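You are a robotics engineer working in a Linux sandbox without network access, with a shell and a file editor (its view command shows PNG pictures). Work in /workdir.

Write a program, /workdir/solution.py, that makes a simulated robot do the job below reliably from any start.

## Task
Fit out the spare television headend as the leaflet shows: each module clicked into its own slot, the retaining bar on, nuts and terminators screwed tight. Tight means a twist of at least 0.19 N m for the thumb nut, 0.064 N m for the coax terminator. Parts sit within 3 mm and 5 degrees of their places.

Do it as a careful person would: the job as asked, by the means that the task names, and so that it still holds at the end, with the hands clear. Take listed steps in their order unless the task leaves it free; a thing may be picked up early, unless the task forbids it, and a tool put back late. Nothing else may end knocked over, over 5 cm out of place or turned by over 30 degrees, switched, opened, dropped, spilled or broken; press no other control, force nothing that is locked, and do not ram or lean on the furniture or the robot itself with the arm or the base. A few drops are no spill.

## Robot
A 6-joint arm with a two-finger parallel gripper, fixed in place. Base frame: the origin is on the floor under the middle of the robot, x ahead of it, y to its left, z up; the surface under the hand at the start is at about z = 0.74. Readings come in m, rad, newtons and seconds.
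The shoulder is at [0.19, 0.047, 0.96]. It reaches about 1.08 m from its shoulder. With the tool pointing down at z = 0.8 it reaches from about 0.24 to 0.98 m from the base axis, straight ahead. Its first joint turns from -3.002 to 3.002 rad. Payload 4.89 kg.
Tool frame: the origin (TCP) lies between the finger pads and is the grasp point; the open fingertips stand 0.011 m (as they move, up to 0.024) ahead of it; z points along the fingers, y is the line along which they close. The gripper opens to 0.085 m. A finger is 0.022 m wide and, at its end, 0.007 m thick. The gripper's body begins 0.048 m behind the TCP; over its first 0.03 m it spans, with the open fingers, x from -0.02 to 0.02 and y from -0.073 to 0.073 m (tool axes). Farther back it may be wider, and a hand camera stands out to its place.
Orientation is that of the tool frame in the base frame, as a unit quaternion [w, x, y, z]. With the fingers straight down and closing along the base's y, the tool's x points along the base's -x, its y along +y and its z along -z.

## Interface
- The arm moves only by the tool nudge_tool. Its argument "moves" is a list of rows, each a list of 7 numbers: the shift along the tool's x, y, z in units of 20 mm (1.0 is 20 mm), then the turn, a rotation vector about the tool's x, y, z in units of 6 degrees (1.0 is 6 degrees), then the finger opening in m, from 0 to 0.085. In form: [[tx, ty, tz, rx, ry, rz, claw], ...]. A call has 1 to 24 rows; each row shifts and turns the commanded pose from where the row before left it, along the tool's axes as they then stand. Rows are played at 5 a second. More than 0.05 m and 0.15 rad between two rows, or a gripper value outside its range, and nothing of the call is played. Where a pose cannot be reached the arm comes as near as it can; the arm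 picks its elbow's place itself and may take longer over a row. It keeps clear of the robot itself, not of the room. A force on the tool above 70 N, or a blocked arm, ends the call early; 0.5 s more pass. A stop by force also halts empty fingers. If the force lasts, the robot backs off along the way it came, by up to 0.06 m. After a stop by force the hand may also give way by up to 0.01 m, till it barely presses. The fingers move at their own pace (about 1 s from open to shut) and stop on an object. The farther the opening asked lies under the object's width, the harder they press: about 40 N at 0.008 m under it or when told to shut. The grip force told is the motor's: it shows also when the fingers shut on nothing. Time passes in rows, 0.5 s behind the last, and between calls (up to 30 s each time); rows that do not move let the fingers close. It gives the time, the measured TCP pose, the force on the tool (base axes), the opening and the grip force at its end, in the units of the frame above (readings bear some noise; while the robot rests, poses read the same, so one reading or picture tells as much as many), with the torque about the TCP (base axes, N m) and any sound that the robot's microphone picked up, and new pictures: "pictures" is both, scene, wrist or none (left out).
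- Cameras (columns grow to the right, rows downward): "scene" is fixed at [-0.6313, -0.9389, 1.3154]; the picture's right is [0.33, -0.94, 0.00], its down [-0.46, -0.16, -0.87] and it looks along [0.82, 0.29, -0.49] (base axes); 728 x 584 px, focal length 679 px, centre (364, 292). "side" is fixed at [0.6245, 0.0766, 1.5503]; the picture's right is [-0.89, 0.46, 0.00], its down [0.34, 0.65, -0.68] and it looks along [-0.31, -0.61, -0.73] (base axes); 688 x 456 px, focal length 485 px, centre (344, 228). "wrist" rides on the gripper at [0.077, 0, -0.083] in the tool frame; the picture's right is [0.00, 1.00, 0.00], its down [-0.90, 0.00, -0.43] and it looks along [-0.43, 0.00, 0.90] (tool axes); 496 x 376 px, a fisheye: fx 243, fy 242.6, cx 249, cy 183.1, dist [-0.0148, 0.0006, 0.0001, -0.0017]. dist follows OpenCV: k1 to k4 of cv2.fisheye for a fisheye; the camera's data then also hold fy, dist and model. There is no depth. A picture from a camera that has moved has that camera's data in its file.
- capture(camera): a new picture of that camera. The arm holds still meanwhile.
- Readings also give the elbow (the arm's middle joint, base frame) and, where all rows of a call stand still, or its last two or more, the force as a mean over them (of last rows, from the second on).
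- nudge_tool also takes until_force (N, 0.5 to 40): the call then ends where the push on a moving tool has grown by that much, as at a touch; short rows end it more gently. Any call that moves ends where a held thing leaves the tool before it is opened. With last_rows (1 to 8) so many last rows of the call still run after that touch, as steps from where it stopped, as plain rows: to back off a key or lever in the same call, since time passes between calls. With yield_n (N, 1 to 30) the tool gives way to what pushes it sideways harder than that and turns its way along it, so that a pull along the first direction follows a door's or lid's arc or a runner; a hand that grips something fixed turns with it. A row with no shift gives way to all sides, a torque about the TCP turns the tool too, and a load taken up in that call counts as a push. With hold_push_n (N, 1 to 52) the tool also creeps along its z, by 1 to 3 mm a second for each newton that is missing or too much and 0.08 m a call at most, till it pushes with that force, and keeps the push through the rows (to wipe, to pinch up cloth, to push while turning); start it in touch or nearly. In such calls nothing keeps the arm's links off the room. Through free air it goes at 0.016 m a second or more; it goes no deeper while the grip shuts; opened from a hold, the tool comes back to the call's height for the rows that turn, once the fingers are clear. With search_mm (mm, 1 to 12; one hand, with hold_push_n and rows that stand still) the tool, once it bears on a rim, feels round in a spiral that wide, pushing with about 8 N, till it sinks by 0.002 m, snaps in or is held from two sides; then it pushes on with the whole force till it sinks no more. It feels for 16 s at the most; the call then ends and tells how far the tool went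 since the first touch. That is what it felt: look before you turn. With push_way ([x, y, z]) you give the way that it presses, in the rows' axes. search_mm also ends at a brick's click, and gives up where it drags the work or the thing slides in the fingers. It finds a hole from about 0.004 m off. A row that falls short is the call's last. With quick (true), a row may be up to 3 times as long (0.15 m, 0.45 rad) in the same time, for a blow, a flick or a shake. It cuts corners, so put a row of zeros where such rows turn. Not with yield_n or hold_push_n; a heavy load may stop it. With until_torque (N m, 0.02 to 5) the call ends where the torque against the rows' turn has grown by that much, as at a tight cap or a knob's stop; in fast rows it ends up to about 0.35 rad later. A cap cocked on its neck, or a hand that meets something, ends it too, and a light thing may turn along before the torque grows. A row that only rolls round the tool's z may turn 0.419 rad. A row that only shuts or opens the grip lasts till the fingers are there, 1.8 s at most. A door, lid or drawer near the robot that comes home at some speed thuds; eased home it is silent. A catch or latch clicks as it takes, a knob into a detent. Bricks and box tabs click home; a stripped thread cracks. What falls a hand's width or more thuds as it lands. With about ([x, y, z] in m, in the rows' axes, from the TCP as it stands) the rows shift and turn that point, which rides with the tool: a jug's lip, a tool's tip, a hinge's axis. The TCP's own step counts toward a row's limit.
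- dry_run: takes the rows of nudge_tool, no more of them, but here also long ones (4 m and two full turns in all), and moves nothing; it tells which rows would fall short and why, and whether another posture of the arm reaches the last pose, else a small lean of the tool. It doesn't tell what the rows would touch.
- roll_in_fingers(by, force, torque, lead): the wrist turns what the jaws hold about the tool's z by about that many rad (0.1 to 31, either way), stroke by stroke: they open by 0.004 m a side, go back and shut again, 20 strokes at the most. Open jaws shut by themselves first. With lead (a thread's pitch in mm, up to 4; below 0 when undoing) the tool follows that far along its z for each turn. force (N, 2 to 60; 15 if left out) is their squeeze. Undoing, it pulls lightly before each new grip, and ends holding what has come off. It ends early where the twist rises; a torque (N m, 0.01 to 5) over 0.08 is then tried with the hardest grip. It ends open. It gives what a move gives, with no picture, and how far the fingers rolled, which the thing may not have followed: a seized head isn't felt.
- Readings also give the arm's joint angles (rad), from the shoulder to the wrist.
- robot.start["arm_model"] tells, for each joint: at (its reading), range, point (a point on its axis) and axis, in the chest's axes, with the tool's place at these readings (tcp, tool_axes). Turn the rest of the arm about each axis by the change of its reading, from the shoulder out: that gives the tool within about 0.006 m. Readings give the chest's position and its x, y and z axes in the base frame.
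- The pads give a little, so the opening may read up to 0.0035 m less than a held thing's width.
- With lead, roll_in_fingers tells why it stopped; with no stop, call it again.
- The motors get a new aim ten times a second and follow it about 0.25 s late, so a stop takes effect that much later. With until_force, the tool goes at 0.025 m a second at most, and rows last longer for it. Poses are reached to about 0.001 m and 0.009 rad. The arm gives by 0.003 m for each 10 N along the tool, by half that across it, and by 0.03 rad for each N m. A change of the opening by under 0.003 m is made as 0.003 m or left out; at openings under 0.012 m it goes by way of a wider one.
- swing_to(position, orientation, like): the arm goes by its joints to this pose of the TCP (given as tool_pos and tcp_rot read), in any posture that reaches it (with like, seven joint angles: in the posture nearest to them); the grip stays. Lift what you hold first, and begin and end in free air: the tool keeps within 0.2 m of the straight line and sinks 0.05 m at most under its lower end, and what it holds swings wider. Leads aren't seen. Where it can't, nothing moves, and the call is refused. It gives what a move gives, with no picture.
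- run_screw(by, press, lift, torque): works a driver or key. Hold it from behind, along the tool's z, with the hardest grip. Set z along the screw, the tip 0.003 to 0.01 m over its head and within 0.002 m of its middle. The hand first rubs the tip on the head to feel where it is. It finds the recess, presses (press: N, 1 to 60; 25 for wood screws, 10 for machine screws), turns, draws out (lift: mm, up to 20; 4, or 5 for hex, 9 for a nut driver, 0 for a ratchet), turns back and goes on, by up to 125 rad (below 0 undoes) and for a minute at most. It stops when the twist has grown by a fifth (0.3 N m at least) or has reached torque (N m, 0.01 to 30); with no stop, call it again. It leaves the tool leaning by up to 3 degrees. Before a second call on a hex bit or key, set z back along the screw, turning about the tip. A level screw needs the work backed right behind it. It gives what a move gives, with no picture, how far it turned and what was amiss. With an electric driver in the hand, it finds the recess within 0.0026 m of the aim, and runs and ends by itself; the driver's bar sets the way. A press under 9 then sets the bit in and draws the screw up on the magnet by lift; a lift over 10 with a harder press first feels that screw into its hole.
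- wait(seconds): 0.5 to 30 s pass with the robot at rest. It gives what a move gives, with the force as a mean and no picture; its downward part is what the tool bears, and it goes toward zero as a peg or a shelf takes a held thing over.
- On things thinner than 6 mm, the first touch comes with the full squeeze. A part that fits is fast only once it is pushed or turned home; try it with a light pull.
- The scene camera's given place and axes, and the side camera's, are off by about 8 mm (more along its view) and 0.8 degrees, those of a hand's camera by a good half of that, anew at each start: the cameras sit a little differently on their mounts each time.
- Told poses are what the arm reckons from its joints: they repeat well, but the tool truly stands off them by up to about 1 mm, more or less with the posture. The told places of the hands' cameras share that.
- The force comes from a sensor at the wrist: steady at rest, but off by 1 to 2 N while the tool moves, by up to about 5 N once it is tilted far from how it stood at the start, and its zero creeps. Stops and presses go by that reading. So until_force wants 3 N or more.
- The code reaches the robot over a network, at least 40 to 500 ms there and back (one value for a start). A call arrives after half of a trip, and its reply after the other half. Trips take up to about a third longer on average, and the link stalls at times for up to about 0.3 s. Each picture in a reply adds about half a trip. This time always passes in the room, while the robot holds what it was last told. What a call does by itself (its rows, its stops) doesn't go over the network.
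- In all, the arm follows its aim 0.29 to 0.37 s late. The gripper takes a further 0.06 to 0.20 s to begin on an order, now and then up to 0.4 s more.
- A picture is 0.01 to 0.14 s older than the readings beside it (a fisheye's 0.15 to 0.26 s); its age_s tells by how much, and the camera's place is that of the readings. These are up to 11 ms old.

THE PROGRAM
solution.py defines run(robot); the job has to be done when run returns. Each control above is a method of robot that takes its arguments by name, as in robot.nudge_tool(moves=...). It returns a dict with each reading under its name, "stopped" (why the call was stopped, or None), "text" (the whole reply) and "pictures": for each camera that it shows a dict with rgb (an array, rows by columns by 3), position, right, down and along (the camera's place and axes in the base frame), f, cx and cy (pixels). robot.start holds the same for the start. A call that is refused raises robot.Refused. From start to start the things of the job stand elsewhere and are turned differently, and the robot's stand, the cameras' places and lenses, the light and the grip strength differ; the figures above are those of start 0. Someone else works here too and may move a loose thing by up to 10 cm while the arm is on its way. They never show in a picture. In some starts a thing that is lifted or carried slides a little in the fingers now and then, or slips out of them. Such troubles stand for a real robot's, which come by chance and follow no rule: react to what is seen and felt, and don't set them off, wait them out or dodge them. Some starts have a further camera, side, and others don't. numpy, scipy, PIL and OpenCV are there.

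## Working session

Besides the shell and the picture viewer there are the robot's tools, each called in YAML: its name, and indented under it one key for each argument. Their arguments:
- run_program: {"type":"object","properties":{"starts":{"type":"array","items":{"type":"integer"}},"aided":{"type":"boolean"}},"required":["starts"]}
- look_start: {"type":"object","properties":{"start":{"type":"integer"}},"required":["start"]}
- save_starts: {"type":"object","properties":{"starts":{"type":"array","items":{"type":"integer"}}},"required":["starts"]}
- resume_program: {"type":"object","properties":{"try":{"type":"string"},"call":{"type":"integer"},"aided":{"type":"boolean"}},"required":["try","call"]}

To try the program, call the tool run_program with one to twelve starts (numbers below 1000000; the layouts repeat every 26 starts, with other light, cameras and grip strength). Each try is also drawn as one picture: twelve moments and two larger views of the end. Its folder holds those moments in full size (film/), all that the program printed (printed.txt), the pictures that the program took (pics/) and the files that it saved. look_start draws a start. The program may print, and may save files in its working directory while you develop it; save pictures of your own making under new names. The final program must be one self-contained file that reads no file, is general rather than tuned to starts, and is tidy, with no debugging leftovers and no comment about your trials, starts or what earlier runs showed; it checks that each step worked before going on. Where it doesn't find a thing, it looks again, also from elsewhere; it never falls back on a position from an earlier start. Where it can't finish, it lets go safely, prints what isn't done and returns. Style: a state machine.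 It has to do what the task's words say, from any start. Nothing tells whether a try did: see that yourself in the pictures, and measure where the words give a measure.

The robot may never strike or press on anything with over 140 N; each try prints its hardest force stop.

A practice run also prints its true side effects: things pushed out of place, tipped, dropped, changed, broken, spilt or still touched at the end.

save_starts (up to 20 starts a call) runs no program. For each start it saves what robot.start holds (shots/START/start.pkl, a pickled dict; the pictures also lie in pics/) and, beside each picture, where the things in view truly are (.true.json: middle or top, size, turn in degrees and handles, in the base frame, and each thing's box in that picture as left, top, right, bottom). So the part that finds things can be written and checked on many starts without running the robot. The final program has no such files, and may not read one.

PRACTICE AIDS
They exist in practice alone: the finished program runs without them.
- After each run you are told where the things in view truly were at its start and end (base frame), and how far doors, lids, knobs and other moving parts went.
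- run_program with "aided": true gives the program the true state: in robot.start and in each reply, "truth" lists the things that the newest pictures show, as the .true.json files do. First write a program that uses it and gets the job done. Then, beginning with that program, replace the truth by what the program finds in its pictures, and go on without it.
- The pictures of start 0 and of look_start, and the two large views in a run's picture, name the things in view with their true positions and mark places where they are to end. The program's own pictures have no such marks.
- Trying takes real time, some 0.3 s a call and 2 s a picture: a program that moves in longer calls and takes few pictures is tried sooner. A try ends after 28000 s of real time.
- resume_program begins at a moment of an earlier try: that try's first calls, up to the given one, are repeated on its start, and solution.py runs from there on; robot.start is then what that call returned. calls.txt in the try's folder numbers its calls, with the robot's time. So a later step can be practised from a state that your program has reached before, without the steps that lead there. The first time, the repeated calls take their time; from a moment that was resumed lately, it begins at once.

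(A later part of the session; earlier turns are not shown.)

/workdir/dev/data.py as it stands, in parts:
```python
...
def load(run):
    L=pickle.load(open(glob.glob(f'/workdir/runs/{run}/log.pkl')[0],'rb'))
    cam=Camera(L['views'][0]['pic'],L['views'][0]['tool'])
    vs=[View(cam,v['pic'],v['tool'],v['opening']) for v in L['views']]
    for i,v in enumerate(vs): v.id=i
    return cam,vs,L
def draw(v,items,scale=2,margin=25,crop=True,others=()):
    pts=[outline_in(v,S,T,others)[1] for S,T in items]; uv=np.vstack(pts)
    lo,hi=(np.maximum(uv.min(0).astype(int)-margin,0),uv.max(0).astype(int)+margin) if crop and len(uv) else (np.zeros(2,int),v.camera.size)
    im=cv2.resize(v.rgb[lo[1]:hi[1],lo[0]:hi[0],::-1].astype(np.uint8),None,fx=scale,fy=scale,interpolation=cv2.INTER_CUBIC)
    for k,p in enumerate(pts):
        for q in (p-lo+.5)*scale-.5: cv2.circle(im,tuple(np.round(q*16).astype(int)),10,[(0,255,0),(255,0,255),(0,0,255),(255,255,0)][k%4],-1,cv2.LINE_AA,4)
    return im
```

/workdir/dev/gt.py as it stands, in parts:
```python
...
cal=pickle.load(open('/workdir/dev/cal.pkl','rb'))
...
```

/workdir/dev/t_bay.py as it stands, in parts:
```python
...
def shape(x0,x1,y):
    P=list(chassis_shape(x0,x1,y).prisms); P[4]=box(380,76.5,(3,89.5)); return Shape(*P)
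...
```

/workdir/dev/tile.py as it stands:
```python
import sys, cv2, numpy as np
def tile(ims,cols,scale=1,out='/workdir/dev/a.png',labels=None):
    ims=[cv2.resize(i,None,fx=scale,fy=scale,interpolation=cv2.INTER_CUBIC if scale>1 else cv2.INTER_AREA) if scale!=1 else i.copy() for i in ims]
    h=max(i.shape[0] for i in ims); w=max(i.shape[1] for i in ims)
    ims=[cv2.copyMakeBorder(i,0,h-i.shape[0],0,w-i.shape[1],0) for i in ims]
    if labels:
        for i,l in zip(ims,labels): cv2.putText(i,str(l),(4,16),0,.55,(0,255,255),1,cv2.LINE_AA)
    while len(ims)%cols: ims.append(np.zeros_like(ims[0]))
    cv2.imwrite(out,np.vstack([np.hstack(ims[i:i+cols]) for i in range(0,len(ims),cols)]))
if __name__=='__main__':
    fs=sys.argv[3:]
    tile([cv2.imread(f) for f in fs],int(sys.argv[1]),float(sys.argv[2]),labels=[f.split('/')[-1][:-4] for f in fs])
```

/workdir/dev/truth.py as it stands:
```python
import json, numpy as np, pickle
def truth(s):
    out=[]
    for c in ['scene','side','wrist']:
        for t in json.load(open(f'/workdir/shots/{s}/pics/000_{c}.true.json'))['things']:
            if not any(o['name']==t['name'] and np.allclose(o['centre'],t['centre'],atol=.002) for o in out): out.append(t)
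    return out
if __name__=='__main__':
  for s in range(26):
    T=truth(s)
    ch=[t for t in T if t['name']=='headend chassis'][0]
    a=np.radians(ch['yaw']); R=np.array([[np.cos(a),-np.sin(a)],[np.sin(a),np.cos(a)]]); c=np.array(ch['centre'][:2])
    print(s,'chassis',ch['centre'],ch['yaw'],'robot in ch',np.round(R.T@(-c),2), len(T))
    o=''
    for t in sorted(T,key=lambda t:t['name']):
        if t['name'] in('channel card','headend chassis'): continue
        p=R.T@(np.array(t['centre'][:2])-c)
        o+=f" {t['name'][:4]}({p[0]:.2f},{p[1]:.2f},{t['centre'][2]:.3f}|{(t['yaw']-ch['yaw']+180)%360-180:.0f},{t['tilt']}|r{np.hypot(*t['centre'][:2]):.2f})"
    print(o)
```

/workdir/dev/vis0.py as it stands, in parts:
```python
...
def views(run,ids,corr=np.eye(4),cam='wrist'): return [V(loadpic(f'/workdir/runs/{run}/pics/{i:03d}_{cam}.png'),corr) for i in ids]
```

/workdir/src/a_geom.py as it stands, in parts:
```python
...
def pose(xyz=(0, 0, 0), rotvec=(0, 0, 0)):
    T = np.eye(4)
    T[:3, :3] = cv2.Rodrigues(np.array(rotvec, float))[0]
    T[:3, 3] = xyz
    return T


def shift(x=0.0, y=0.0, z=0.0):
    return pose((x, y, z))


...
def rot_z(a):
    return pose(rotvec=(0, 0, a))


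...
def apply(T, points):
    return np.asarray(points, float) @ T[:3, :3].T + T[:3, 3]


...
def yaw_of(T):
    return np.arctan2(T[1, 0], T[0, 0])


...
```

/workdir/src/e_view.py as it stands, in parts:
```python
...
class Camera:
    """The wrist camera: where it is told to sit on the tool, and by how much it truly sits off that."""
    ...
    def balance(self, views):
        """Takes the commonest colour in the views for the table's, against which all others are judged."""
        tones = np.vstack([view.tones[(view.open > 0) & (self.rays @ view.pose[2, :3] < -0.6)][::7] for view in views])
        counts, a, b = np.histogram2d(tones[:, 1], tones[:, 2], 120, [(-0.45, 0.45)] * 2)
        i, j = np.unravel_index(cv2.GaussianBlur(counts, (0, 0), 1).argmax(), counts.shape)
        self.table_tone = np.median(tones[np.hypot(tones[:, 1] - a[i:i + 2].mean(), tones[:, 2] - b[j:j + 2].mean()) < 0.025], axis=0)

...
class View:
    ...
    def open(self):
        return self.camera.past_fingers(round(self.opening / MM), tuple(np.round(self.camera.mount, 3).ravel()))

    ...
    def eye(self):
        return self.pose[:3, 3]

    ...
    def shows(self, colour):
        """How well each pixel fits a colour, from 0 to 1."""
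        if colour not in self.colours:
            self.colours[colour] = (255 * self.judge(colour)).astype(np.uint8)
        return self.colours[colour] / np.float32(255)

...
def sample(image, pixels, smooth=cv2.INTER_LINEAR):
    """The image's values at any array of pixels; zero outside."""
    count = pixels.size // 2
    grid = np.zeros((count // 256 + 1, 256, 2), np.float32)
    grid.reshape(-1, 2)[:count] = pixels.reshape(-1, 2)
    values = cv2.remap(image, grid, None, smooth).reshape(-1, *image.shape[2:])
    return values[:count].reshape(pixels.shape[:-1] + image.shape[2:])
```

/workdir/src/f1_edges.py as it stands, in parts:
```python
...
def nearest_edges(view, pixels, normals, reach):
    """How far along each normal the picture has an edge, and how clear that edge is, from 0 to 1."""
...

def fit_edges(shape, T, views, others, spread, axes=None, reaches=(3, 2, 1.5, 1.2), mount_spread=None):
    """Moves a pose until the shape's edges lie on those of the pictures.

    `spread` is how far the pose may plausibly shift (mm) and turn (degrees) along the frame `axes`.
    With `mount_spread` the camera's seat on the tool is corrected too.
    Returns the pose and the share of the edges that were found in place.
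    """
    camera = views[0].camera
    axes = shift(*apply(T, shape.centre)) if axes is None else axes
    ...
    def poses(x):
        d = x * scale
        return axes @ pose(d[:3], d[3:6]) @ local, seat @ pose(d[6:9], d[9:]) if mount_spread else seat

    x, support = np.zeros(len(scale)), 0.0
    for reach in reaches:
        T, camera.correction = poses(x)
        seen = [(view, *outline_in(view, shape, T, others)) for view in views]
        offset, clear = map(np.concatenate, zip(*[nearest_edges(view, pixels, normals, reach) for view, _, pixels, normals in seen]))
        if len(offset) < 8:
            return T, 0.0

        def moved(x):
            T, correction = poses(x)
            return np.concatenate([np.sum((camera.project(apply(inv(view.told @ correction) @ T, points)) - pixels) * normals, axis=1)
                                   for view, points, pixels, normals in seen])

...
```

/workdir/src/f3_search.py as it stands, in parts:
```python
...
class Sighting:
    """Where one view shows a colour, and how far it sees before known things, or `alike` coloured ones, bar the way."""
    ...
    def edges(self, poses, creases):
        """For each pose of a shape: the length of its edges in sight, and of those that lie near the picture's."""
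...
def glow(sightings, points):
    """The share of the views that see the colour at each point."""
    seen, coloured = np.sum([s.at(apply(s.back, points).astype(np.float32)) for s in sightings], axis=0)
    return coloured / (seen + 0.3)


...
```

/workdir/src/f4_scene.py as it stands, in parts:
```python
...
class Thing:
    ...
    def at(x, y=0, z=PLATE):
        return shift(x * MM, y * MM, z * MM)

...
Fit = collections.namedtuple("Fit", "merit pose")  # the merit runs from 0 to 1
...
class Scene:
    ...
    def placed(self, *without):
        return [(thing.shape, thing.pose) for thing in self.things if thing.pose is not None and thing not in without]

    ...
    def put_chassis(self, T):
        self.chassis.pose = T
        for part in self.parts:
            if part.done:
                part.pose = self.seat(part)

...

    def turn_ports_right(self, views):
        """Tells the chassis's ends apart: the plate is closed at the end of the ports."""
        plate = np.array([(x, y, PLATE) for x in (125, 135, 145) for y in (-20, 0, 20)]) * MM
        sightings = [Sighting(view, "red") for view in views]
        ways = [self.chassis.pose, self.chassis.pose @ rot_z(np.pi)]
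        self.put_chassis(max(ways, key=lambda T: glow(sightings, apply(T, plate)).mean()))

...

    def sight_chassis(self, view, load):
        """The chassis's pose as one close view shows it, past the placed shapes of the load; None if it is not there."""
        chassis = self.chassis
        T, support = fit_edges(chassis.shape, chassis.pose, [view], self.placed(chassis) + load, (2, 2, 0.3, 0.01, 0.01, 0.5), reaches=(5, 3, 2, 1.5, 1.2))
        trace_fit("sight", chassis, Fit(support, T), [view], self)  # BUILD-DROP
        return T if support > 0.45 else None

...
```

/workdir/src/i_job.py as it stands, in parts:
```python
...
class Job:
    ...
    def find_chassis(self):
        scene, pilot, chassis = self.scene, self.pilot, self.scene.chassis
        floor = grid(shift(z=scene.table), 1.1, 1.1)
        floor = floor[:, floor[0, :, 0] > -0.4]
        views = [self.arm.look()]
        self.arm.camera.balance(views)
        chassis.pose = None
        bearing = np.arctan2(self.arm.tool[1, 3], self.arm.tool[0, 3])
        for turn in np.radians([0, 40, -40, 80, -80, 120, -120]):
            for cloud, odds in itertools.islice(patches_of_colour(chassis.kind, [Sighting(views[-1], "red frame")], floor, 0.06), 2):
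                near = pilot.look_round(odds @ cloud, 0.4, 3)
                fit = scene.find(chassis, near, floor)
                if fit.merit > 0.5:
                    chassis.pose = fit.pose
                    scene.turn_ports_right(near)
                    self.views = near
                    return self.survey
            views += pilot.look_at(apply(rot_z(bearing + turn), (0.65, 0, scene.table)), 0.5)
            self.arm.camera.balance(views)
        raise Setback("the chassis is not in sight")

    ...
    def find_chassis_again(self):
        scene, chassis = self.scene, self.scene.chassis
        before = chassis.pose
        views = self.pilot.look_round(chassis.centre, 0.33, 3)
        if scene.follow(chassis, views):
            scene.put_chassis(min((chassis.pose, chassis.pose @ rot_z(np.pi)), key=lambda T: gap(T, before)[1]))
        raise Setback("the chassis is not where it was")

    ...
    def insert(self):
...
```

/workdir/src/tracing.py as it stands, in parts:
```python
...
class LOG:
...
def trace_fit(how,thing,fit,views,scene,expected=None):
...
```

run_program:
  starts: [5,10]
  aided: true

```text
start 5: the program crashed; ended at 78 s after 18 calls; force stops 0; side effects: none; picture: runs/012_start5/film.png
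truly, at the start (base frame, m): retaining bar middle [0.528, -0.127, 0.747], turned 107.0 degrees; power module middle [0.662, -0.525, 0.763], turned -26.0 degrees; fan module middle [0.775, -0.705, 0.758], turned -154.0 degrees; channel card middle [0.779, 0.172, 0.799], turned -66.0 degrees; channel card middle [0.697, 0.086, 0.799], turned -66.0 degrees; channel card middle [0.76, 0.214, 0.799], turned -66.0 degrees; channel card middle [0.641, 0.212, 0.799], turned -66.0 degrees; channel card middle [0.797, 0.13, 0.799], turned -66.0 degrees; channel card middle [0.66, 0.17, 0.799], turned -66.0 degrees; blank filler middle [0.834, -0.104, 0.752], turned 36.0 degrees; thumb nut middle [0.554, -0.512, 0.748], turned 39.0 degrees; thumb nut middle [0.598, -0.64, 0.748], turned 100.0 degrees; coax terminator middle [0.652, -0.716, 0.747], turned 91.0 degrees; coax terminator middle [0.606, -0.362, 0.747], turned 142.0 degrees; headend chassis middle [0.72, -0.2, 0.799], turned -90.0 degrees; card stand middle [0.721, 0.172, 0.758], turned -66.0 degrees
truly, at the end (base frame, m): retaining bar middle [0.528, -0.127, 0.747], turned 107.0 degrees; power module middle [0.662, -0.525, 0.763], turned -26.0 degrees; fan module middle [0.775, -0.705, 0.758], turned -154.0 degrees; channel card middle [0.779, 0.172, 0.799], turned -66.0 degrees; channel card middle [0.697, 0.086, 0.799], turned -66.0 degrees; channel card middle [0.76, 0.214, 0.799], turned -66.0 degrees; channel card middle [0.641, 0.212, 0.799], turned -66.0 degrees; channel card middle [0.797, 0.13, 0.799], turned -66.0 degrees; channel card middle [0.66, 0.17, 0.799], turned -66.0 degrees; blank filler middle [0.834, -0.104, 0.752], turned 36.0 degrees; thumb nut middle [0.554, -0.512, 0.748], turned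 39.0 degrees; thumb nut middle [0.598, -0.64, 0.748], turned 100.0 degrees; coax terminator middle [0.652, -0.716, 0.747], turned 91.0 degrees; coax terminator middle [0.606, -0.362, 0.747], turned 142.0 degrees; headend chassis middle [0.72, -0.2, 0.799], turned -90.0 degrees; card stand middle [0.721, 0.172, 0.758], turned -66.0 degrees
Traceback (most recent call last):
  File "/workdir/src/i_job.py", line 416, in run
    Job(robot).run()
    ~~~~~~~~~~~~~~^^
  File "/workdir/src/i_job.py", line 33, in run
    state = state()
  File "/workdir/src/i_job.py", line 84, in take_stock
    scene.find_cards(above)
    ~~~~~~~~~~~~~~~~^^^^^^^
  File "/workdir/src/f4_scene.py", line 202, in find_cards
    shares = glow([Sighting(view, card.kind.colour) for view in views], np.array([apply(T, top) for T in pockets])).mean(axis=1)
             ~~~~^^^^^^^^^^^^^^^^^^^^^^^^^^^^^^^^^^^^^^^^^^^^^^^^^^^^^^^^^^^^^^^^^^^^^^^^^^^^^^^^^^^^^^^^^^^^^^^^^^
  File "/workdir/src/f3_search.py", line 62, in glow
    seen, coloured = np.sum([s.at(apply(s.back, points).astype(np.float32)) for s in sightings], axis=0)
    ^^^^^^^^^^^^^^
TypeError: cannot unpack non-iterable numpy.float64 object

start 10: the program crashed; ended at 155 s after 36 calls; force stops 0; side effects: none; picture: runs/012_start10/film.png
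truly, at the start (base frame, m): retaining bar middle [0.506, -0.088, 0.747], turned -79.0 degrees; power module middle [0.729, -0.566, 0.763], turned -62.0 degrees; fan module middle [0.783, -0.235, 0.758], turned 29.0 degrees; channel card middle [0.714, 0.232, 0.799], turned -102.0 degrees; channel card middle [0.597, 0.21, 0.799], turned -102.0 degrees; channel card middle [0.724, 0.277, 0.799], turned -102.0 degrees; channel card middle [0.626, 0.345, 0.799], turned -102.0 degrees; channel card middle [0.705, 0.187, 0.799], turned -102.0 degrees; channel card middle [0.617, 0.3, 0.799], turned -102.0 degrees; blank filler middle [0.768, 0.057, 0.752], turned 62.0 degrees; thumb nut middle [0.425, -0.196, 0.748], turned 127.0 degrees; thumb nut middle [0.724, -0.057, 0.748], turned 57.0 degrees; coax terminator middle [0.781, -0.343, 0.747], turned -108.0 degrees; coax terminator middle [0.373, -0.306, 0.747], turned 113.0 degrees; headend chassis middle [0.62, -0.1, 0.799], turned -90.0 degrees; card stand middle [0.667, 0.266, 0.758], turned -102.0 degrees
truly, at the end (base frame, m): retaining bar middle [0.506, -0.088, 0.747], turned -79.0 degrees; power module middle [0.729, -0.566, 0.763], turned -62.0 degrees; fan module middle [0.783, -0.235, 0.758], turned 29.0 degrees; channel card middle [0.714, 0.232, 0.799], turned -102.0 degrees; channel card middle [0.597, 0.21, 0.799], turned -102.0 degrees; channel card middle [0.724, 0.277, 0.799], turned -102.0 degrees; channel card middle [0.626, 0.345, 0.799], turned -102.0 degrees; channel card middle [0.705, 0.187, 0.799], turned -102.0 degrees; channel card middle [0.617, 0.3, 0.799], turned -102.0 degrees; blank filler middle [0.768, 0.057, 0.752], turned 62.0 degrees; thumb nut middle [0.425, -0.196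, 0.748], turned 127.0 degrees; thumb nut middle [0.724, -0.057, 0.748], turned 57.0 degrees; coax terminator middle [0.781, -0.343, 0.747], turned -108.0 degrees; coax terminator middle [0.373, -0.306, 0.747], turned 113.0 degrees
chassis: the chassis does not fit its pictures
Traceback (most recent call last):
  File "/workdir/src/i_job.py", line 416, in run
    Job(robot).run()
    ~~~~~~~~~~~~~~^^
  File "/workdir/src/i_job.py", line 33, in run
    state = state()
  File "/workdir/src/i_job.py", line 84, in take_stock
    scene.find_cards(above)
    ~~~~~~~~~~~~~~~~^^^^^^^
  File "/workdir/src/f4_scene.py", line 206, in find_cards
    fit = self.refine(card, [card.pose], [self.sighting(card, view) for view in views])
  File "/workdir/src/f4_scene.py", line 120, in refine
    if thing.seat is not None and self.sunk(thing, T, *self.holders * (T[2, 2] > 0.9)) > 4.5 * MM:
                                                       ~~~~~~~~~~~~~^~~~~~~~~~~~~~~~~
TypeError: can't multiply sequence by non-int of type 'numpy.bool'
```

```bash
cd /workdir; cat > dev/n.sh <<'E'
#!/bin/bash
# n.sh run [pattern]: the notes without the free moves
grep -v '^   view' /workdir/runs/$1/notes.txt | grep -Ev "^   c[0-9]+ .* o[0-9.]+ *$" | cut -c1-${W:-230}
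E
chmod +x dev/n.sh; dev/n.sh 012_start5; dev/n.sh 012_start10; grep -c view runs/012_start5/notes.txt; head -40 runs/012_start5/notes.txt
```

```text
> find_chassis chassis
  find chassis 0.75 TRUE[2.6,-17.1,0.5] cpu4
> survey chassis
  calibrate chassis 0.62 at[2,-2,59] tilt1 moved 4.0 TRUE[0.2,-19.5,1.0] cpu10
  calibrate chassis 0.60 at[11,-2,59] tilt1 moved 11.5 TRUE[0.6,-28.1,0.7] cpu11
  calibrate chassis 0.72 at[-18,-2,60] tilt1 moved 18.7 TRUE[0.4,1.2,0.0] cpu12
  calibrate chassis 0.56 at[43,-2,59] tilt1 moved 43.1 TRUE[0.6,-60.0,1.0] cpu13
  calibrate chassis 0.72 at[-18,-2,60] tilt1 moved 18.7 TRUE[0.4,1.2,0.0] cpu14
  footprint leaflet 0.77 at[15,31,130] tilt0 cpu15
  calibrate chassis 0.70 at[0,0,60] tilt1 moved 0.9 TRUE[0.8,1.2,-0.7] cpu19
  calibrate chassis 0.61 at[16,0,59] tilt1 moved 16.1 TRUE[0.8,-14.8,0.3] cpu21
  calibrate chassis 0.62 at[-10,0,59] tilt1 moved 9.8 TRUE[0.8,11.0,0.2] cpu22
  calibrate chassis 0.60 at[28,0,59] tilt1 moved 27.8 TRUE[0.8,-26.5,0.0] cpu24
  calibrate chassis 0.61 at[-27,0,59] tilt1 moved 27.4 TRUE[0.7,28.6,-0.1] cpu26
> take_stock chassis
  find card stand 0.53 at[-836,-165,22] tilt0 TRUE[-162.4,1209.2,-0.4] cpu29
  find module stand 0.78 at[-288,-71,19] tilt0 cpu31
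> find_chassis chassis
  find chassis 0.66 TRUE[7.4,4.4,0.1] cpu4
> survey chassis
  calibrate chassis 0.55 at[-4,4,56] tilt0 moved 7.0 TRUE[3.4,0.7,3.1] cpu11
  calibrate chassis 0.47 at[5,-2,56] tilt0 moved 9.0 TRUE[9.8,9.9,3.3] cpu12
  calibrate chassis 0.44 at[-10,1,62] tilt0 moved 10.6 TRUE[6.3,-5.2,-2.6] cpu13
  calibrate chassis 0.40 at[27,1,62] tilt0 moved 28.0 TRUE[6.7,31.7,-2.3] cpu14
  calibrate chassis 0.37 at[-27,0,55] tilt0 moved 28.4 TRUE[7.7,-22.3,4.5] cpu15
!! chassis: the chassis does not fit its pictures
> back_off chassis
   c12 t51.9 n3 p[431.2,-3.8,1070.9] d[-0.5,-0.1,-0.4] r[0,-1,1] F[-0.2,0.5,-0.6] o0.0851 {'until_force': 25}  
> find_chassis chassis
  find chassis 0.67 TRUE[-6.9,9.4,0.2] cpu17
> survey chassis
  calibrate chassis 0.92 at[-8,-6,60] tilt1 moved 10.7 cpu23
  footprint leaflet 0.97 at[70,351,130] tilt0 cpu25
  calibrate chassis 0.82 at[0,0,59] tilt1 moved 0.4 TRUE[-0.4,1.4,-0.2] cpu28
> take_stock chassis
  find card stand 0.53 at[858,171,17] tilt0 cpu32
  find module stand 0.93 at[297,69,17] tilt0 TRUE[0.1,0.7,0.6] cpu33
18
> find_chassis chassis
   view 0
   c1 t5.2 n15 p[718.9,-241.7,1092.3] d[-0.2,0.3,-0.5] r[-2,1,2] F[-0.4,0.8,-0.5] o0.0853   
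   view 1
   c2 t8.8 n11 p[609.2,-324.5,1074.6] d[-0.2,0.2,0.3] r[-3,-1,3] F[0.2,-0.2,0.6] o0.0853   
   view 2
   c3 t12.8 n14 p[702.0,-380.0,1074.5] d[-0.1,-0.6,0.2] r[7,0,-5] F[0.6,0.4,0.7] o0.0853   
   view 3
  find chassis 0.75 TRUE[2.6,-17.1,0.5] cpu4
> survey chassis
   c4 t17.5 n11 p[801.6,-512.8,1178.2] d[-0.1,0.1,0.4] r[1,0,0] F[0.1,-0.2,-0.2] o0.0853   
   view 4
   c5 t21.1 n10 p[597.2,-569.3,1198.6] d[0.1,0.1,-0.5] r[-4,1,-1] F[-0.3,0.4,-0.5] o0.0853   
   view 5
   c6 t25.1 n13 p[566.0,-289.5,1053.8] d[-0.2,-0.0,0.5] r[3,-3,1] F[-0.1,-0.0,-0.2] o0.0853   
   view 6
   c7 t28.9 n12 p[548.0,-15.0,1053.4] d[-0.4,-0.5,-0.7] r[-2,-1,-1] F[0.1,-0.3,-0.1] o0.0853   
   view 7
   c8 t32.6 n12 p[565.4,253.0,1054.0] d[-0.1,0.2,-0.6] r[2,-2,0] F[0.3,-0.7,0.1] o0.0853   
   view 8
   c9 t36.8 n13 p[865.8,254.4,1196.7] d[0.3,0.5,-1.6] r[1,0,-1] F[0.3,-0.6,0.4] o0.0853   
   view 9
   c10 t40.6 n12 p[898.9,-13.1,1197.2] d[0.5,0.2,0.0] r[-5,6,-1] F[-0.1,-0.0,0.4] o0.0853   
   view 10
   c11 t44.6 n13 p[819.1,-344.4,1186.7] d[0.1,-0.3,0.3] r[1,3,2] F[0.5,-0.9,0.2] o0.0853   
   view 11
  calibrate chassis 0.62 at[2,-2,59] tilt1 moved 4.0 TRUE[0.2,-19.5,1.0] cpu10
  calibrate chassis 0.60 at[11,-2,59] tilt1 moved 11.5 TRUE[0.6,-28.1,0.7] cpu11
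  calibrate chassis 0.72 at[-18,-2,60] tilt1 moved 18.7 TRUE[0.4,1.2,0.0] cpu12
  calibrate chassis 0.56 at[43,-2,59] tilt1 moved 43.1 TRUE[0.6,-60.0,1.0] cpu13
  calibrate chassis 0.72 at[-18,-2,60] tilt1 moved 18.7 TRUE[0.4,1.2,0.0] cpu14
  footprint leaflet 0.77 at[15,31,130] tilt0 cpu15
   c12 t54.0 n10 p[732.8,-358.8,1013.0] d[0.4,-0.5,-0.2] r[0,-2,3] F[-0.0,0.6,0.7] o0.0853   
   view 12
   c13 t59.2 n19 p[742.6,-325.8,974.9] d[0.2,0.2,0.7] r[1,-2,0] F[0.4,0.3,0.8] o0.0853   
   c14 t63.8 n19 p[746.5,-296.0,943.9] d[0.1,0.0,0.6] r[1,0,0] F[0.2,-0.3,1.2] o0.0853   
   view 13
   c15 t66.3 n7 p[749.5,-216.4,942.6] d[0.2,0.1,-0.1] r[-5,-5,-5] F[0.1,0.2,0.7] o0.0853   
   view 14
   c16 t69.4 n9 p[782.9,-96.4,1012.0] d[0.4,-0.4,0.1] r[1,0,-1] F[0.0,-0.1,0.8] o0.0853   
```

```bash
cd /workdir; cat > dev/rec.py <<'E'
import sys,glob,pickle,time; sys.path.insert(0,'/workdir/src'); sys.path.insert(0,'/workdir/dev')
from i_job import *
from tile import tile
from data import draw
LOG.on='print'
def records(run):
    f=open(f'/workdir/runs/{run}/log.pkl','rb')
    while True:
        try: yield pickle.load(f)
        except Exception: return
class Run:
    def __init__(s,run):
        s.V={}; s.F=[]; s.cam=None; s.truth={}
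        for r in records(run):
            if r['kind']=='view':
                p=dict(r['pic']); p['rgb']=cv2.imdecode(p['rgb'],1)
                s.cam=s.cam or Camera(p,r['tool']); v=s.V[r['id']]=View(s.cam,p,r['tool'],r['opening']); v.id=r['id']; v.truth=r['truth']; v.call=r['call']
            elif r['kind']=='fit': s.F.append(r)
    def scene(s,f):
        sc=Scene(); sc.table=f['table']; s.cam.correction=f['correction']; s.cam.table_tone=f['tone']
        for t in sc.things: t.pose=f['poses'][t.name]
        return sc,next(t for t in sc.things if t.name==f['name']),[s.V[i] for i in f['views']]
    def fits(s,how=None,name=''): return [f for f in s.F if (how is None or f['how'] in how.split(',')) and name in f['name']]
    def pics(s,f,scale=2,margin=25):
        sc,t,vs=s.scene(f); return [draw(v,[(t.shape,f['pose'])]+([(t.shape,f['expected'])] if f['expected'] is not None else []),scale,margin) for v in vs]
E
cd dev; cat > t_dbg.py <<'E'
from rec import *
ims=[]
for run in ('012_start5','012_start10'):
    R=Run(run); f=R.F[0]; sc,t,vs=R.scene(f)
    for v in vs:
        im=draw(v,[(t.shape,f['pose'])],1,crop=False); m=v.shows('red')>.5; im[...,0][m]=200; ims.append(im)
tile(ims,3,1)
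E
OMP_NUM_THREADS=1 python3 t_dbg.py
```

```text
(no output)
```

View /workdir/dev/a.png

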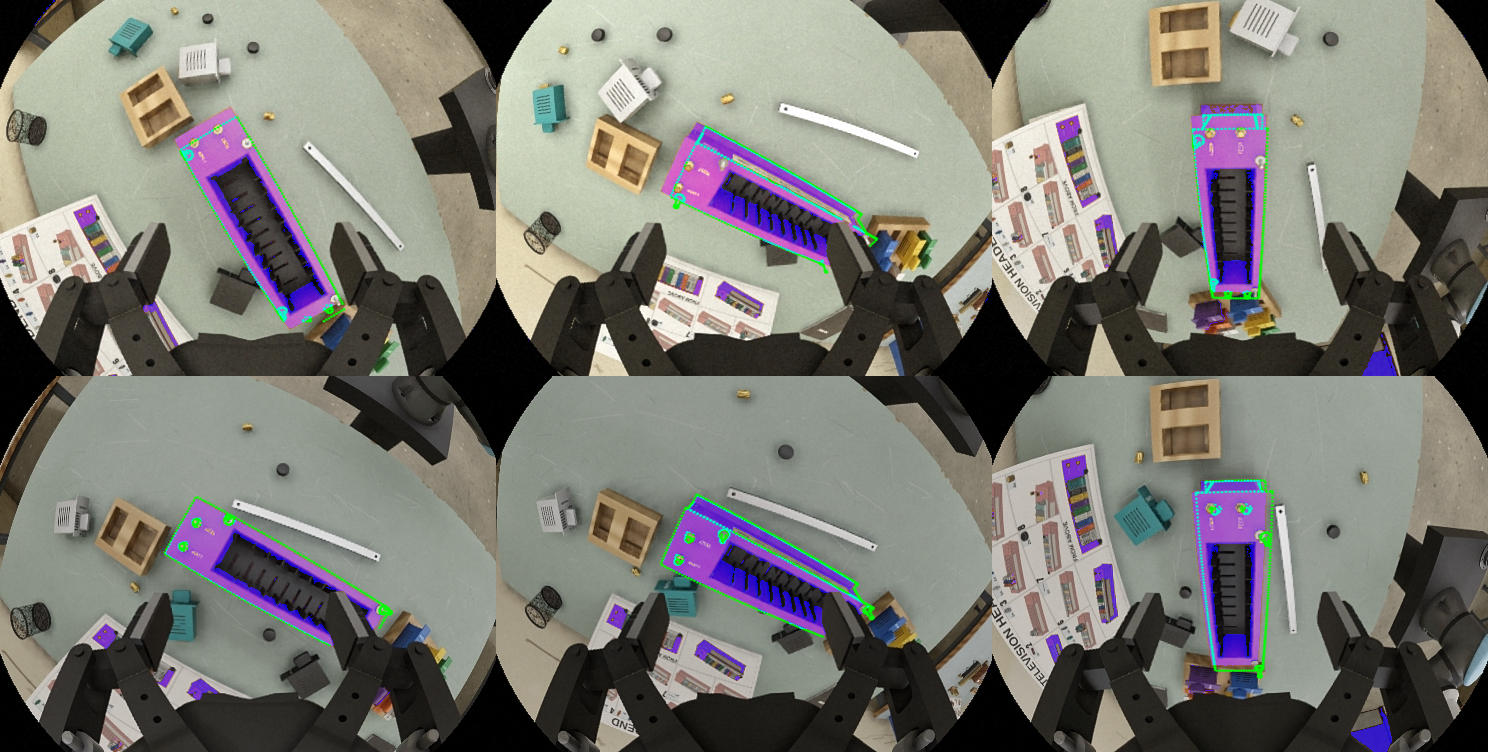

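```bash
cd /workdir; python3 - <<'E'
p='src/f1_edges.py'; s=open(p).read()
s=s.replace('''def fit_edges(shape, T, views, others, spread, axes=None, reaches=(3, 2, 1.5, 1.2), mount_spread=None):''','''def red_rim(view, pixels, normals, reach):
    """The same for the outermost of the pixels and the rim of the chassis's red, which no other edge is mistaken for."""
    if len(pixels) < 3:
        return np.zeros(len(pixels)), np.zeros(len(pixels))
    hull = cv2.convexHull(np.float32(pixels))
    outermost = np.array([cv2.pointPolygonTest(hull, pixel, True) < 1 for pixel in pixels.tolist()])
    lines = pixels[:, None] + np.linspace(-reach, reach, 41)[:, None] * normals[:, None]
    red = sample(view.shows("red frame"), lines)
    drop = red[:, 0] - red[:, -1]
    return np.sign(drop) * (2 * red.mean(axis=1) - 1) * reach, outermost * np.abs(drop) * sample(view.open, lines).min(axis=1)


def fit_edges(shape, T, views, others, spread, axes=None, reaches=(3, 2, 1.5, 1.2), mount_spread=None, edges=nearest_edges):''')
s=s.replace("zip(*[nearest_edges(view,","zip(*[edges(view,")
open(p,'w').write(s)
p='src/f4_scene.py'; s=open(p).read()
a=s.index('    def turn_ports_right'); b=s.index('    def sight_chassis')
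s=s[:a]+'''    def square_up(self, views):
        """Fits the chassis by the rim of its red, and tells its ends apart: the plate is closed at the end of the ports."""
        level = shift(*self.chassis.pose[:2, 3], self.table) @ rot_z(yaw_of(self.chassis.pose))
        T, _ = fit_edges(self.chassis.shape, level, views, [], (20, 20, 0.5, 0.01, 0.01, 5), reaches=(25, 16, 10, 6, 4),
                         mount_spread=(1, 1, 1, 0.2, 0.2, 0.2), edges=red_rim)
        plate = np.array([(x, y, PLATE) for x in (115, 122, 129) for y in (-20, 0, 20)]) * MM
        sightings = [Sighting(view, "red") for view in views]
        self.put_chassis(max(T, T @ rot_z(np.pi), key=lambda T: glow(sightings, apply(T, plate)).mean()))

    def calibrate(self, views):
        """Fits the chassis, the table's height and the camera's seat on the hand together. Tells whether that worked."""
        T, support = fit_edges(self.chassis.shape, self.chassis.pose, views, self.placed(self.chassis), (10, 10, 10, 0.01, 0.01, 3),
                               reaches=(4, 3, 3, 2, 2, 1.5, 1.2), mount_spread=(4, 4, 4, 1, 1, 1))
        trace_fit("calibrate", self.chassis, Fit(support, T), views, self)  # BUILD-DROP
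        if support > 0.66:
            self.put_chassis(T)
            self.table = T[2, 3]
        else:
            views[0].camera.correction = np.eye(4)
        return support > 0.66

'''+s[b:]
s=s.replace("*self.holders * (T[2, 2] > 0.9))","*(self.holders if T[2, 2] > 0.9 else ()))")
s=s.replace('''    seen, coloured = np.sum([s.at(apply(s.back, points).astype(np.float32)) for s in sightings], axis=0)''','')
open(p,'w').write(s)
p='src/f3_search.py'; s=open(p).read()
s=s.replace('''    seen, coloured = np.sum([s.at(apply(s.back, points).astype(np.float32)) for s in sightings], axis=0)''','''    seen, coloured = sum((np.array(s.at(np.float32(apply(s.back, points)))) for s in sightings), np.zeros((2, *points.shape[:-1]), np.float32))''')
open(p,'w').write(s)
p='src/i_job.py'; s=open(p).read()
s=s.replace('''                    chassis.pose = fit.pose
                    scene.turn_ports_right(near)
                    self.views = near
''','''                    chassis.pose, self.views = fit.pose, near
''')
s=s.replace('''        self.arm.camera.balance(views)
        if not scene.calibrate(views):''','''        self.arm.camera.balance(views)
        scene.square_up(views)
        if not scene.calibrate(views):''')
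s=s.replace('''            scene.put_chassis(min((chassis.pose, chassis.pose @ rot_z(np.pi)), key=lambda T: gap(T, before)[1]))''','''            scene.square_up(views)
            scene.calibrate(views)''').replace("        before = chassis.pose\n","")
open(p,'w').write(s)
E
cd dev; cat > t_map.py <<'E'
from gt import *
from rec import Run
rng=np.random.default_rng(1)
for s in sys.argv[1:]:
    if s.isdigit():
        s=int(s); cam,vs,L=load(f'011_start{s}'); vs=vs[1:11]; C=cal[s][0]
    else:
        R=Run(s); cam=R.cam; vs=[R.V[i] for i in range(1,12)]; t=[t for t in R.V[1].truth if 'chassis' in t['name']][0]; C=shift(*t['centre'][:2],.74)@rot_z(t['yaw']*DEG)
    cam.balance(vs); LOG.on=False; msg=f'{s}'; t=time.time()
    for k in range(3):
        sc=Scene(); cam.correction=np.eye(4); sc.chassis.pose=C@shift(rng.choice([-.03,.03]),rng.choice([-.012,.012]))@rot_z(rng.normal()*.04+k*np.pi)
        sc.square_up(vs); a=gap(sc.chassis.pose,C); ok=sc.calibrate(vs); b=gap(sc.chassis.pose,C)
        sup=fit_edges(sc.chassis.shape,sc.chassis.pose,vs,[],(1,1,1,.01,.01,1),reaches=(1.2,))[1]
        msg+=f' | {a[0]*1e3:.1f} {a[1]:.3f} -> {b[0]*1e3:.1f} {b[1]:.3f} {sup:.2f}'
    print(msg,round(time.time()-t),flush=True)
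E
export OMP_NUM_THREADS=1; (python3 t_map.py 012_start5 0 1 2 4 5 7 > o1 2>&1 &  python3 t_map.py 012_start10 9 10 11 16 22 24 > o2 2>&1; wait); cat o1 o2
```

```text
012_start5 | 0.5 0.000 -> 1.4 0.000 0.87 | 0.5 0.001 -> 1.4 0.000 0.87 | 0.5 0.000 -> 1.4 0.000 0.87 6
0 | 2.1 0.000 -> 1.6 0.000 0.87 | 2.3 0.000 -> 1.7 0.000 0.87 | 2.1 0.000 -> 1.6 0.000 0.87 7
1 | 2.3 0.004 -> 1.6 0.000 0.90 | 2.3 0.003 -> 1.6 0.000 0.90 | 2.3 0.004 -> 1.6 0.000 0.90 7
2 | 2.3 0.002 -> 3.7 0.000 0.91 | 2.5 0.001 -> 3.6 0.000 0.91 | 2.3 0.002 -> 3.7 0.000 0.91 6
4 | 1.1 0.001 -> 3.1 0.001 0.87 | 1.1 0.001 -> 2.8 0.001 0.87 | 1.1 0.001 -> 3.1 0.001 0.87 6
5 | 1.4 0.005 -> 3.7 0.000 0.88 | 1.4 0.003 -> 3.7 0.000 0.88 | 1.4 0.005 -> 3.7 0.000 0.88 5
7 | 2.2 0.002 -> 1.6 0.001 0.90 | 1.9 0.001 -> 1.6 0.001 0.90 | 2.2 0.002 -> 1.6 0.001 0.90 5
012_start10 | 1.5 0.001 -> 1.6 0.001 0.91 | 1.6 0.000 -> 1.6 0.001 0.90 | 1.5 0.001 -> 1.6 0.001 0.91 6
9 | 1.2 0.004 -> 2.7 0.001 0.88 | 1.1 0.003 -> 2.7 0.001 0.88 | 1.2 0.004 -> 2.7 0.001 0.88 6
10 | 1.4 0.001 -> 3.3 0.002 0.90 | 1.4 0.001 -> 3.3 0.002 0.90 | 1.4 0.001 -> 3.3 0.002 0.90 7
11 | 2.3 0.000 -> 0.7 0.000 0.88 | 2.3 0.001 -> 0.7 0.000 0.88 | 2.3 0.000 -> 0.7 0.000 0.88 6
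16 | 1.9 0.000 -> 0.7 0.000 0.86 | 1.9 0.000 -> 0.7 0.000 0.87 | 1.9 0.000 -> 0.7 0.000 0.86 6
22 | 1.7 0.001 -> 2.5 0.001 0.90 | 1.7 0.002 -> 2.5 0.001 0.90 | 1.7 0.001 -> 2.5 0.001 0.90 6
24 | 1.8 0.001 -> 2.9 0.000 0.87 | 1.8 0.001 -> 2.8 0.000 0.87 | 1.8 0.001 -> 2.9 0.000 0.87 5
```

run_program:
  starts: [5,10]
  aided: true

```text
start 5: the program ran to its end; ended at 648 s after 184 calls; force stops 0; side effects: none; picture: runs/013_start5/film.png
truly, at the start (base frame, m): retaining bar middle [0.528, -0.127, 0.747], turned 107.0 degrees; power module middle [0.662, -0.525, 0.763], turned -26.0 degrees; fan module middle [0.775, -0.705, 0.758], turned -154.0 degrees; channel card middle [0.779, 0.172, 0.799], turned -66.0 degrees; channel card middle [0.697, 0.086, 0.799], turned -66.0 degrees; channel card middle [0.76, 0.214, 0.799], turned -66.0 degrees; channel card middle [0.641, 0.212, 0.799], turned -66.0 degrees; channel card middle [0.797, 0.13, 0.799], turned -66.0 degrees; channel card middle [0.66, 0.17, 0.799], turned -66.0 degrees; blank filler middle [0.834, -0.104, 0.752], turned 36.0 degrees; thumb nut middle [0.554, -0.512, 0.748], turned 39.0 degrees; thumb nut middle [0.598, -0.64, 0.748], turned 100.0 degrees; coax terminator middle [0.652, -0.716, 0.747], turned 91.0 degrees; coax terminator middle [0.606, -0.362, 0.747], turned 142.0 degrees; headend chassis middle [0.72, -0.2, 0.799], turned -90.0 degrees; card stand middle [0.721, 0.172, 0.758], turned -66.0 degrees
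truly, at the end (base frame, m): retaining bar middle [0.528, -0.127, 0.747], turned 107.0 degrees; power module middle [0.718, -0.064, 0.806], turned -90.0 degrees; fan module middle [0.775, -0.705, 0.758], turned -154.0 degrees; channel card middle [0.718, -0.101, 0.806], turned -90.0 degrees; channel card middle [0.697, 0.086, 0.799], turned -66.0 degrees; channel card middle [0.76, 0.214, 0.799], turned -66.0 degrees; channel card middle [0.641, 0.212, 0.799], turned -66.0 degrees; channel card middle [0.797, 0.13, 0.799], turned -66.0 degrees; channel card middle [0.66, 0.17, 0.799], turned -66.0 degrees; blank filler middle [0.834, -0.104, 0.752], turned 36.0 degrees; thumb nut middle [0.554, -0.512, 0.748], turned 39.0 degrees; thumb nut middle [0.598, -0.64, 0.748], turned 100.0 degrees; coax terminator middle [0.652, -0.716, 0.747], turned 91.0 degrees; coax terminator middle [0.606, -0.362, 0.747], turned 142.0 degrees; headend chassis middle [0.72, -0.2, 0.799], turned -90.0 degrees; card stand middle [0.721, 0.172, 0.758], turned -66.0 degrees
power module: the chassis is not where it was
power module: the chassis is not where it was
power module: the chassis is not where it was
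power module: the chassis is not where it was
power module: the chassis is not where it was
power module: the chassis is not where it was
power module: the chassis is not where it was
power module: the chassis is not where it was
orange card: it did not go into its slot
orange card: it did not go into its slot
orange card: it did not go into its slot
orange card: it did not go into its slot
orange card: it did not go into its slot
orange card: it did not go into its slot
orange card: it did not go into its slot
orange card: it did not go into its slot
orange card: it did not go into its slot
orange card: it did not go into its slot
Not done: orange card, blue card, white card, green card, purple card, yellow card, blank filler, fan module, retaining bar, left thumb nut, right thumb nut, front terminator, rear terminator

start 10: the program ran to its end; ended at 452 s after 120 calls; force stops 0; side effects: none; picture: runs/013_start10/film.png
truly, at the start (base frame, m): retaining bar middle [0.506, -0.088, 0.747], turned -79.0 degrees; power module middle [0.729, -0.566, 0.763], turned -62.0 degrees; fan module middle [0.783, -0.235, 0.758], turned 29.0 degrees; channel card middle [0.714, 0.232, 0.799], turned -102.0 degrees; channel card middle [0.597, 0.21, 0.799], turned -102.0 degrees; channel card middle [0.724, 0.277, 0.799], turned -102.0 degrees; channel card middle [0.626, 0.345, 0.799], turned -102.0 degrees; channel card middle [0.705, 0.187, 0.799], turned -102.0 degrees; channel card middle [0.617, 0.3, 0.799], turned -102.0 degrees; blank filler middle [0.768, 0.057, 0.752], turned 62.0 degrees; thumb nut middle [0.425, -0.196, 0.748], turned 127.0 degrees; thumb nut middle [0.724, -0.057, 0.748], turned 57.0 degrees; coax terminator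 middle [0.781, -0.343, 0.747], turned -108.0 degrees; coax terminator middle [0.373, -0.306, 0.747], turned 113.0 degrees; headend chassis middle [0.62, -0.1, 0.799], turned -90.0 degrees; card stand middle [0.667, 0.266, 0.758], turned -102.0 degrees
truly, at the end (base frame, m): retaining bar middle [0.506, -0.088, 0.747], turned -79.0 degrees; power module middle [0.433, 0.465, 0.763], turned 30.0 degrees; fan module middle [0.783, -0.235, 0.758], turned 29.0 degrees; channel card middle [0.714, 0.232, 0.799], turned -102.0 degrees; channel card middle [0.597, 0.21, 0.799], turned -102.0 degrees; channel card middle [0.724, 0.277, 0.799], turned -102.0 degrees; channel card middle [0.626, 0.345, 0.799], turned -102.0 degrees; channel card middle [0.705, 0.187, 0.799], turned -102.0 degrees; channel card middle [0.617, 0.3, 0.799], turned -102.0 degrees; blank filler middle [0.768, 0.057, 0.752], turned 62.0 degrees; thumb nut middle [0.425, -0.196, 0.748], turned 127.0 degrees; thumb nut middle [0.724, -0.057, 0.748], turned 57.0 degrees; coax terminator middle [0.781, -0.343, 0.747], turned -108.0 degrees; coax terminator middle [0.373, -0.306, 0.747], turned 113.0 degrees; card stand middle [0.667, 0.266, 0.758], turned -102.0 degrees
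power module: the chassis is not where it was
power module: the chassis is not where it was
power module: the chassis is not where it was
power module: the chassis is not where it was
power module: the chassis is not where it was
power module: it is not where it was
power module: it is not where it was
power module: the chassis is not where it was
power module: the chassis is not where it was
power module: the chassis is not where it was
Not done: power module, orange card, blue card, white card, green card, purple card, yellow card, blank filler, fan module, retaining bar, left thumb nut, right thumb nut, front terminator, rear terminator
```

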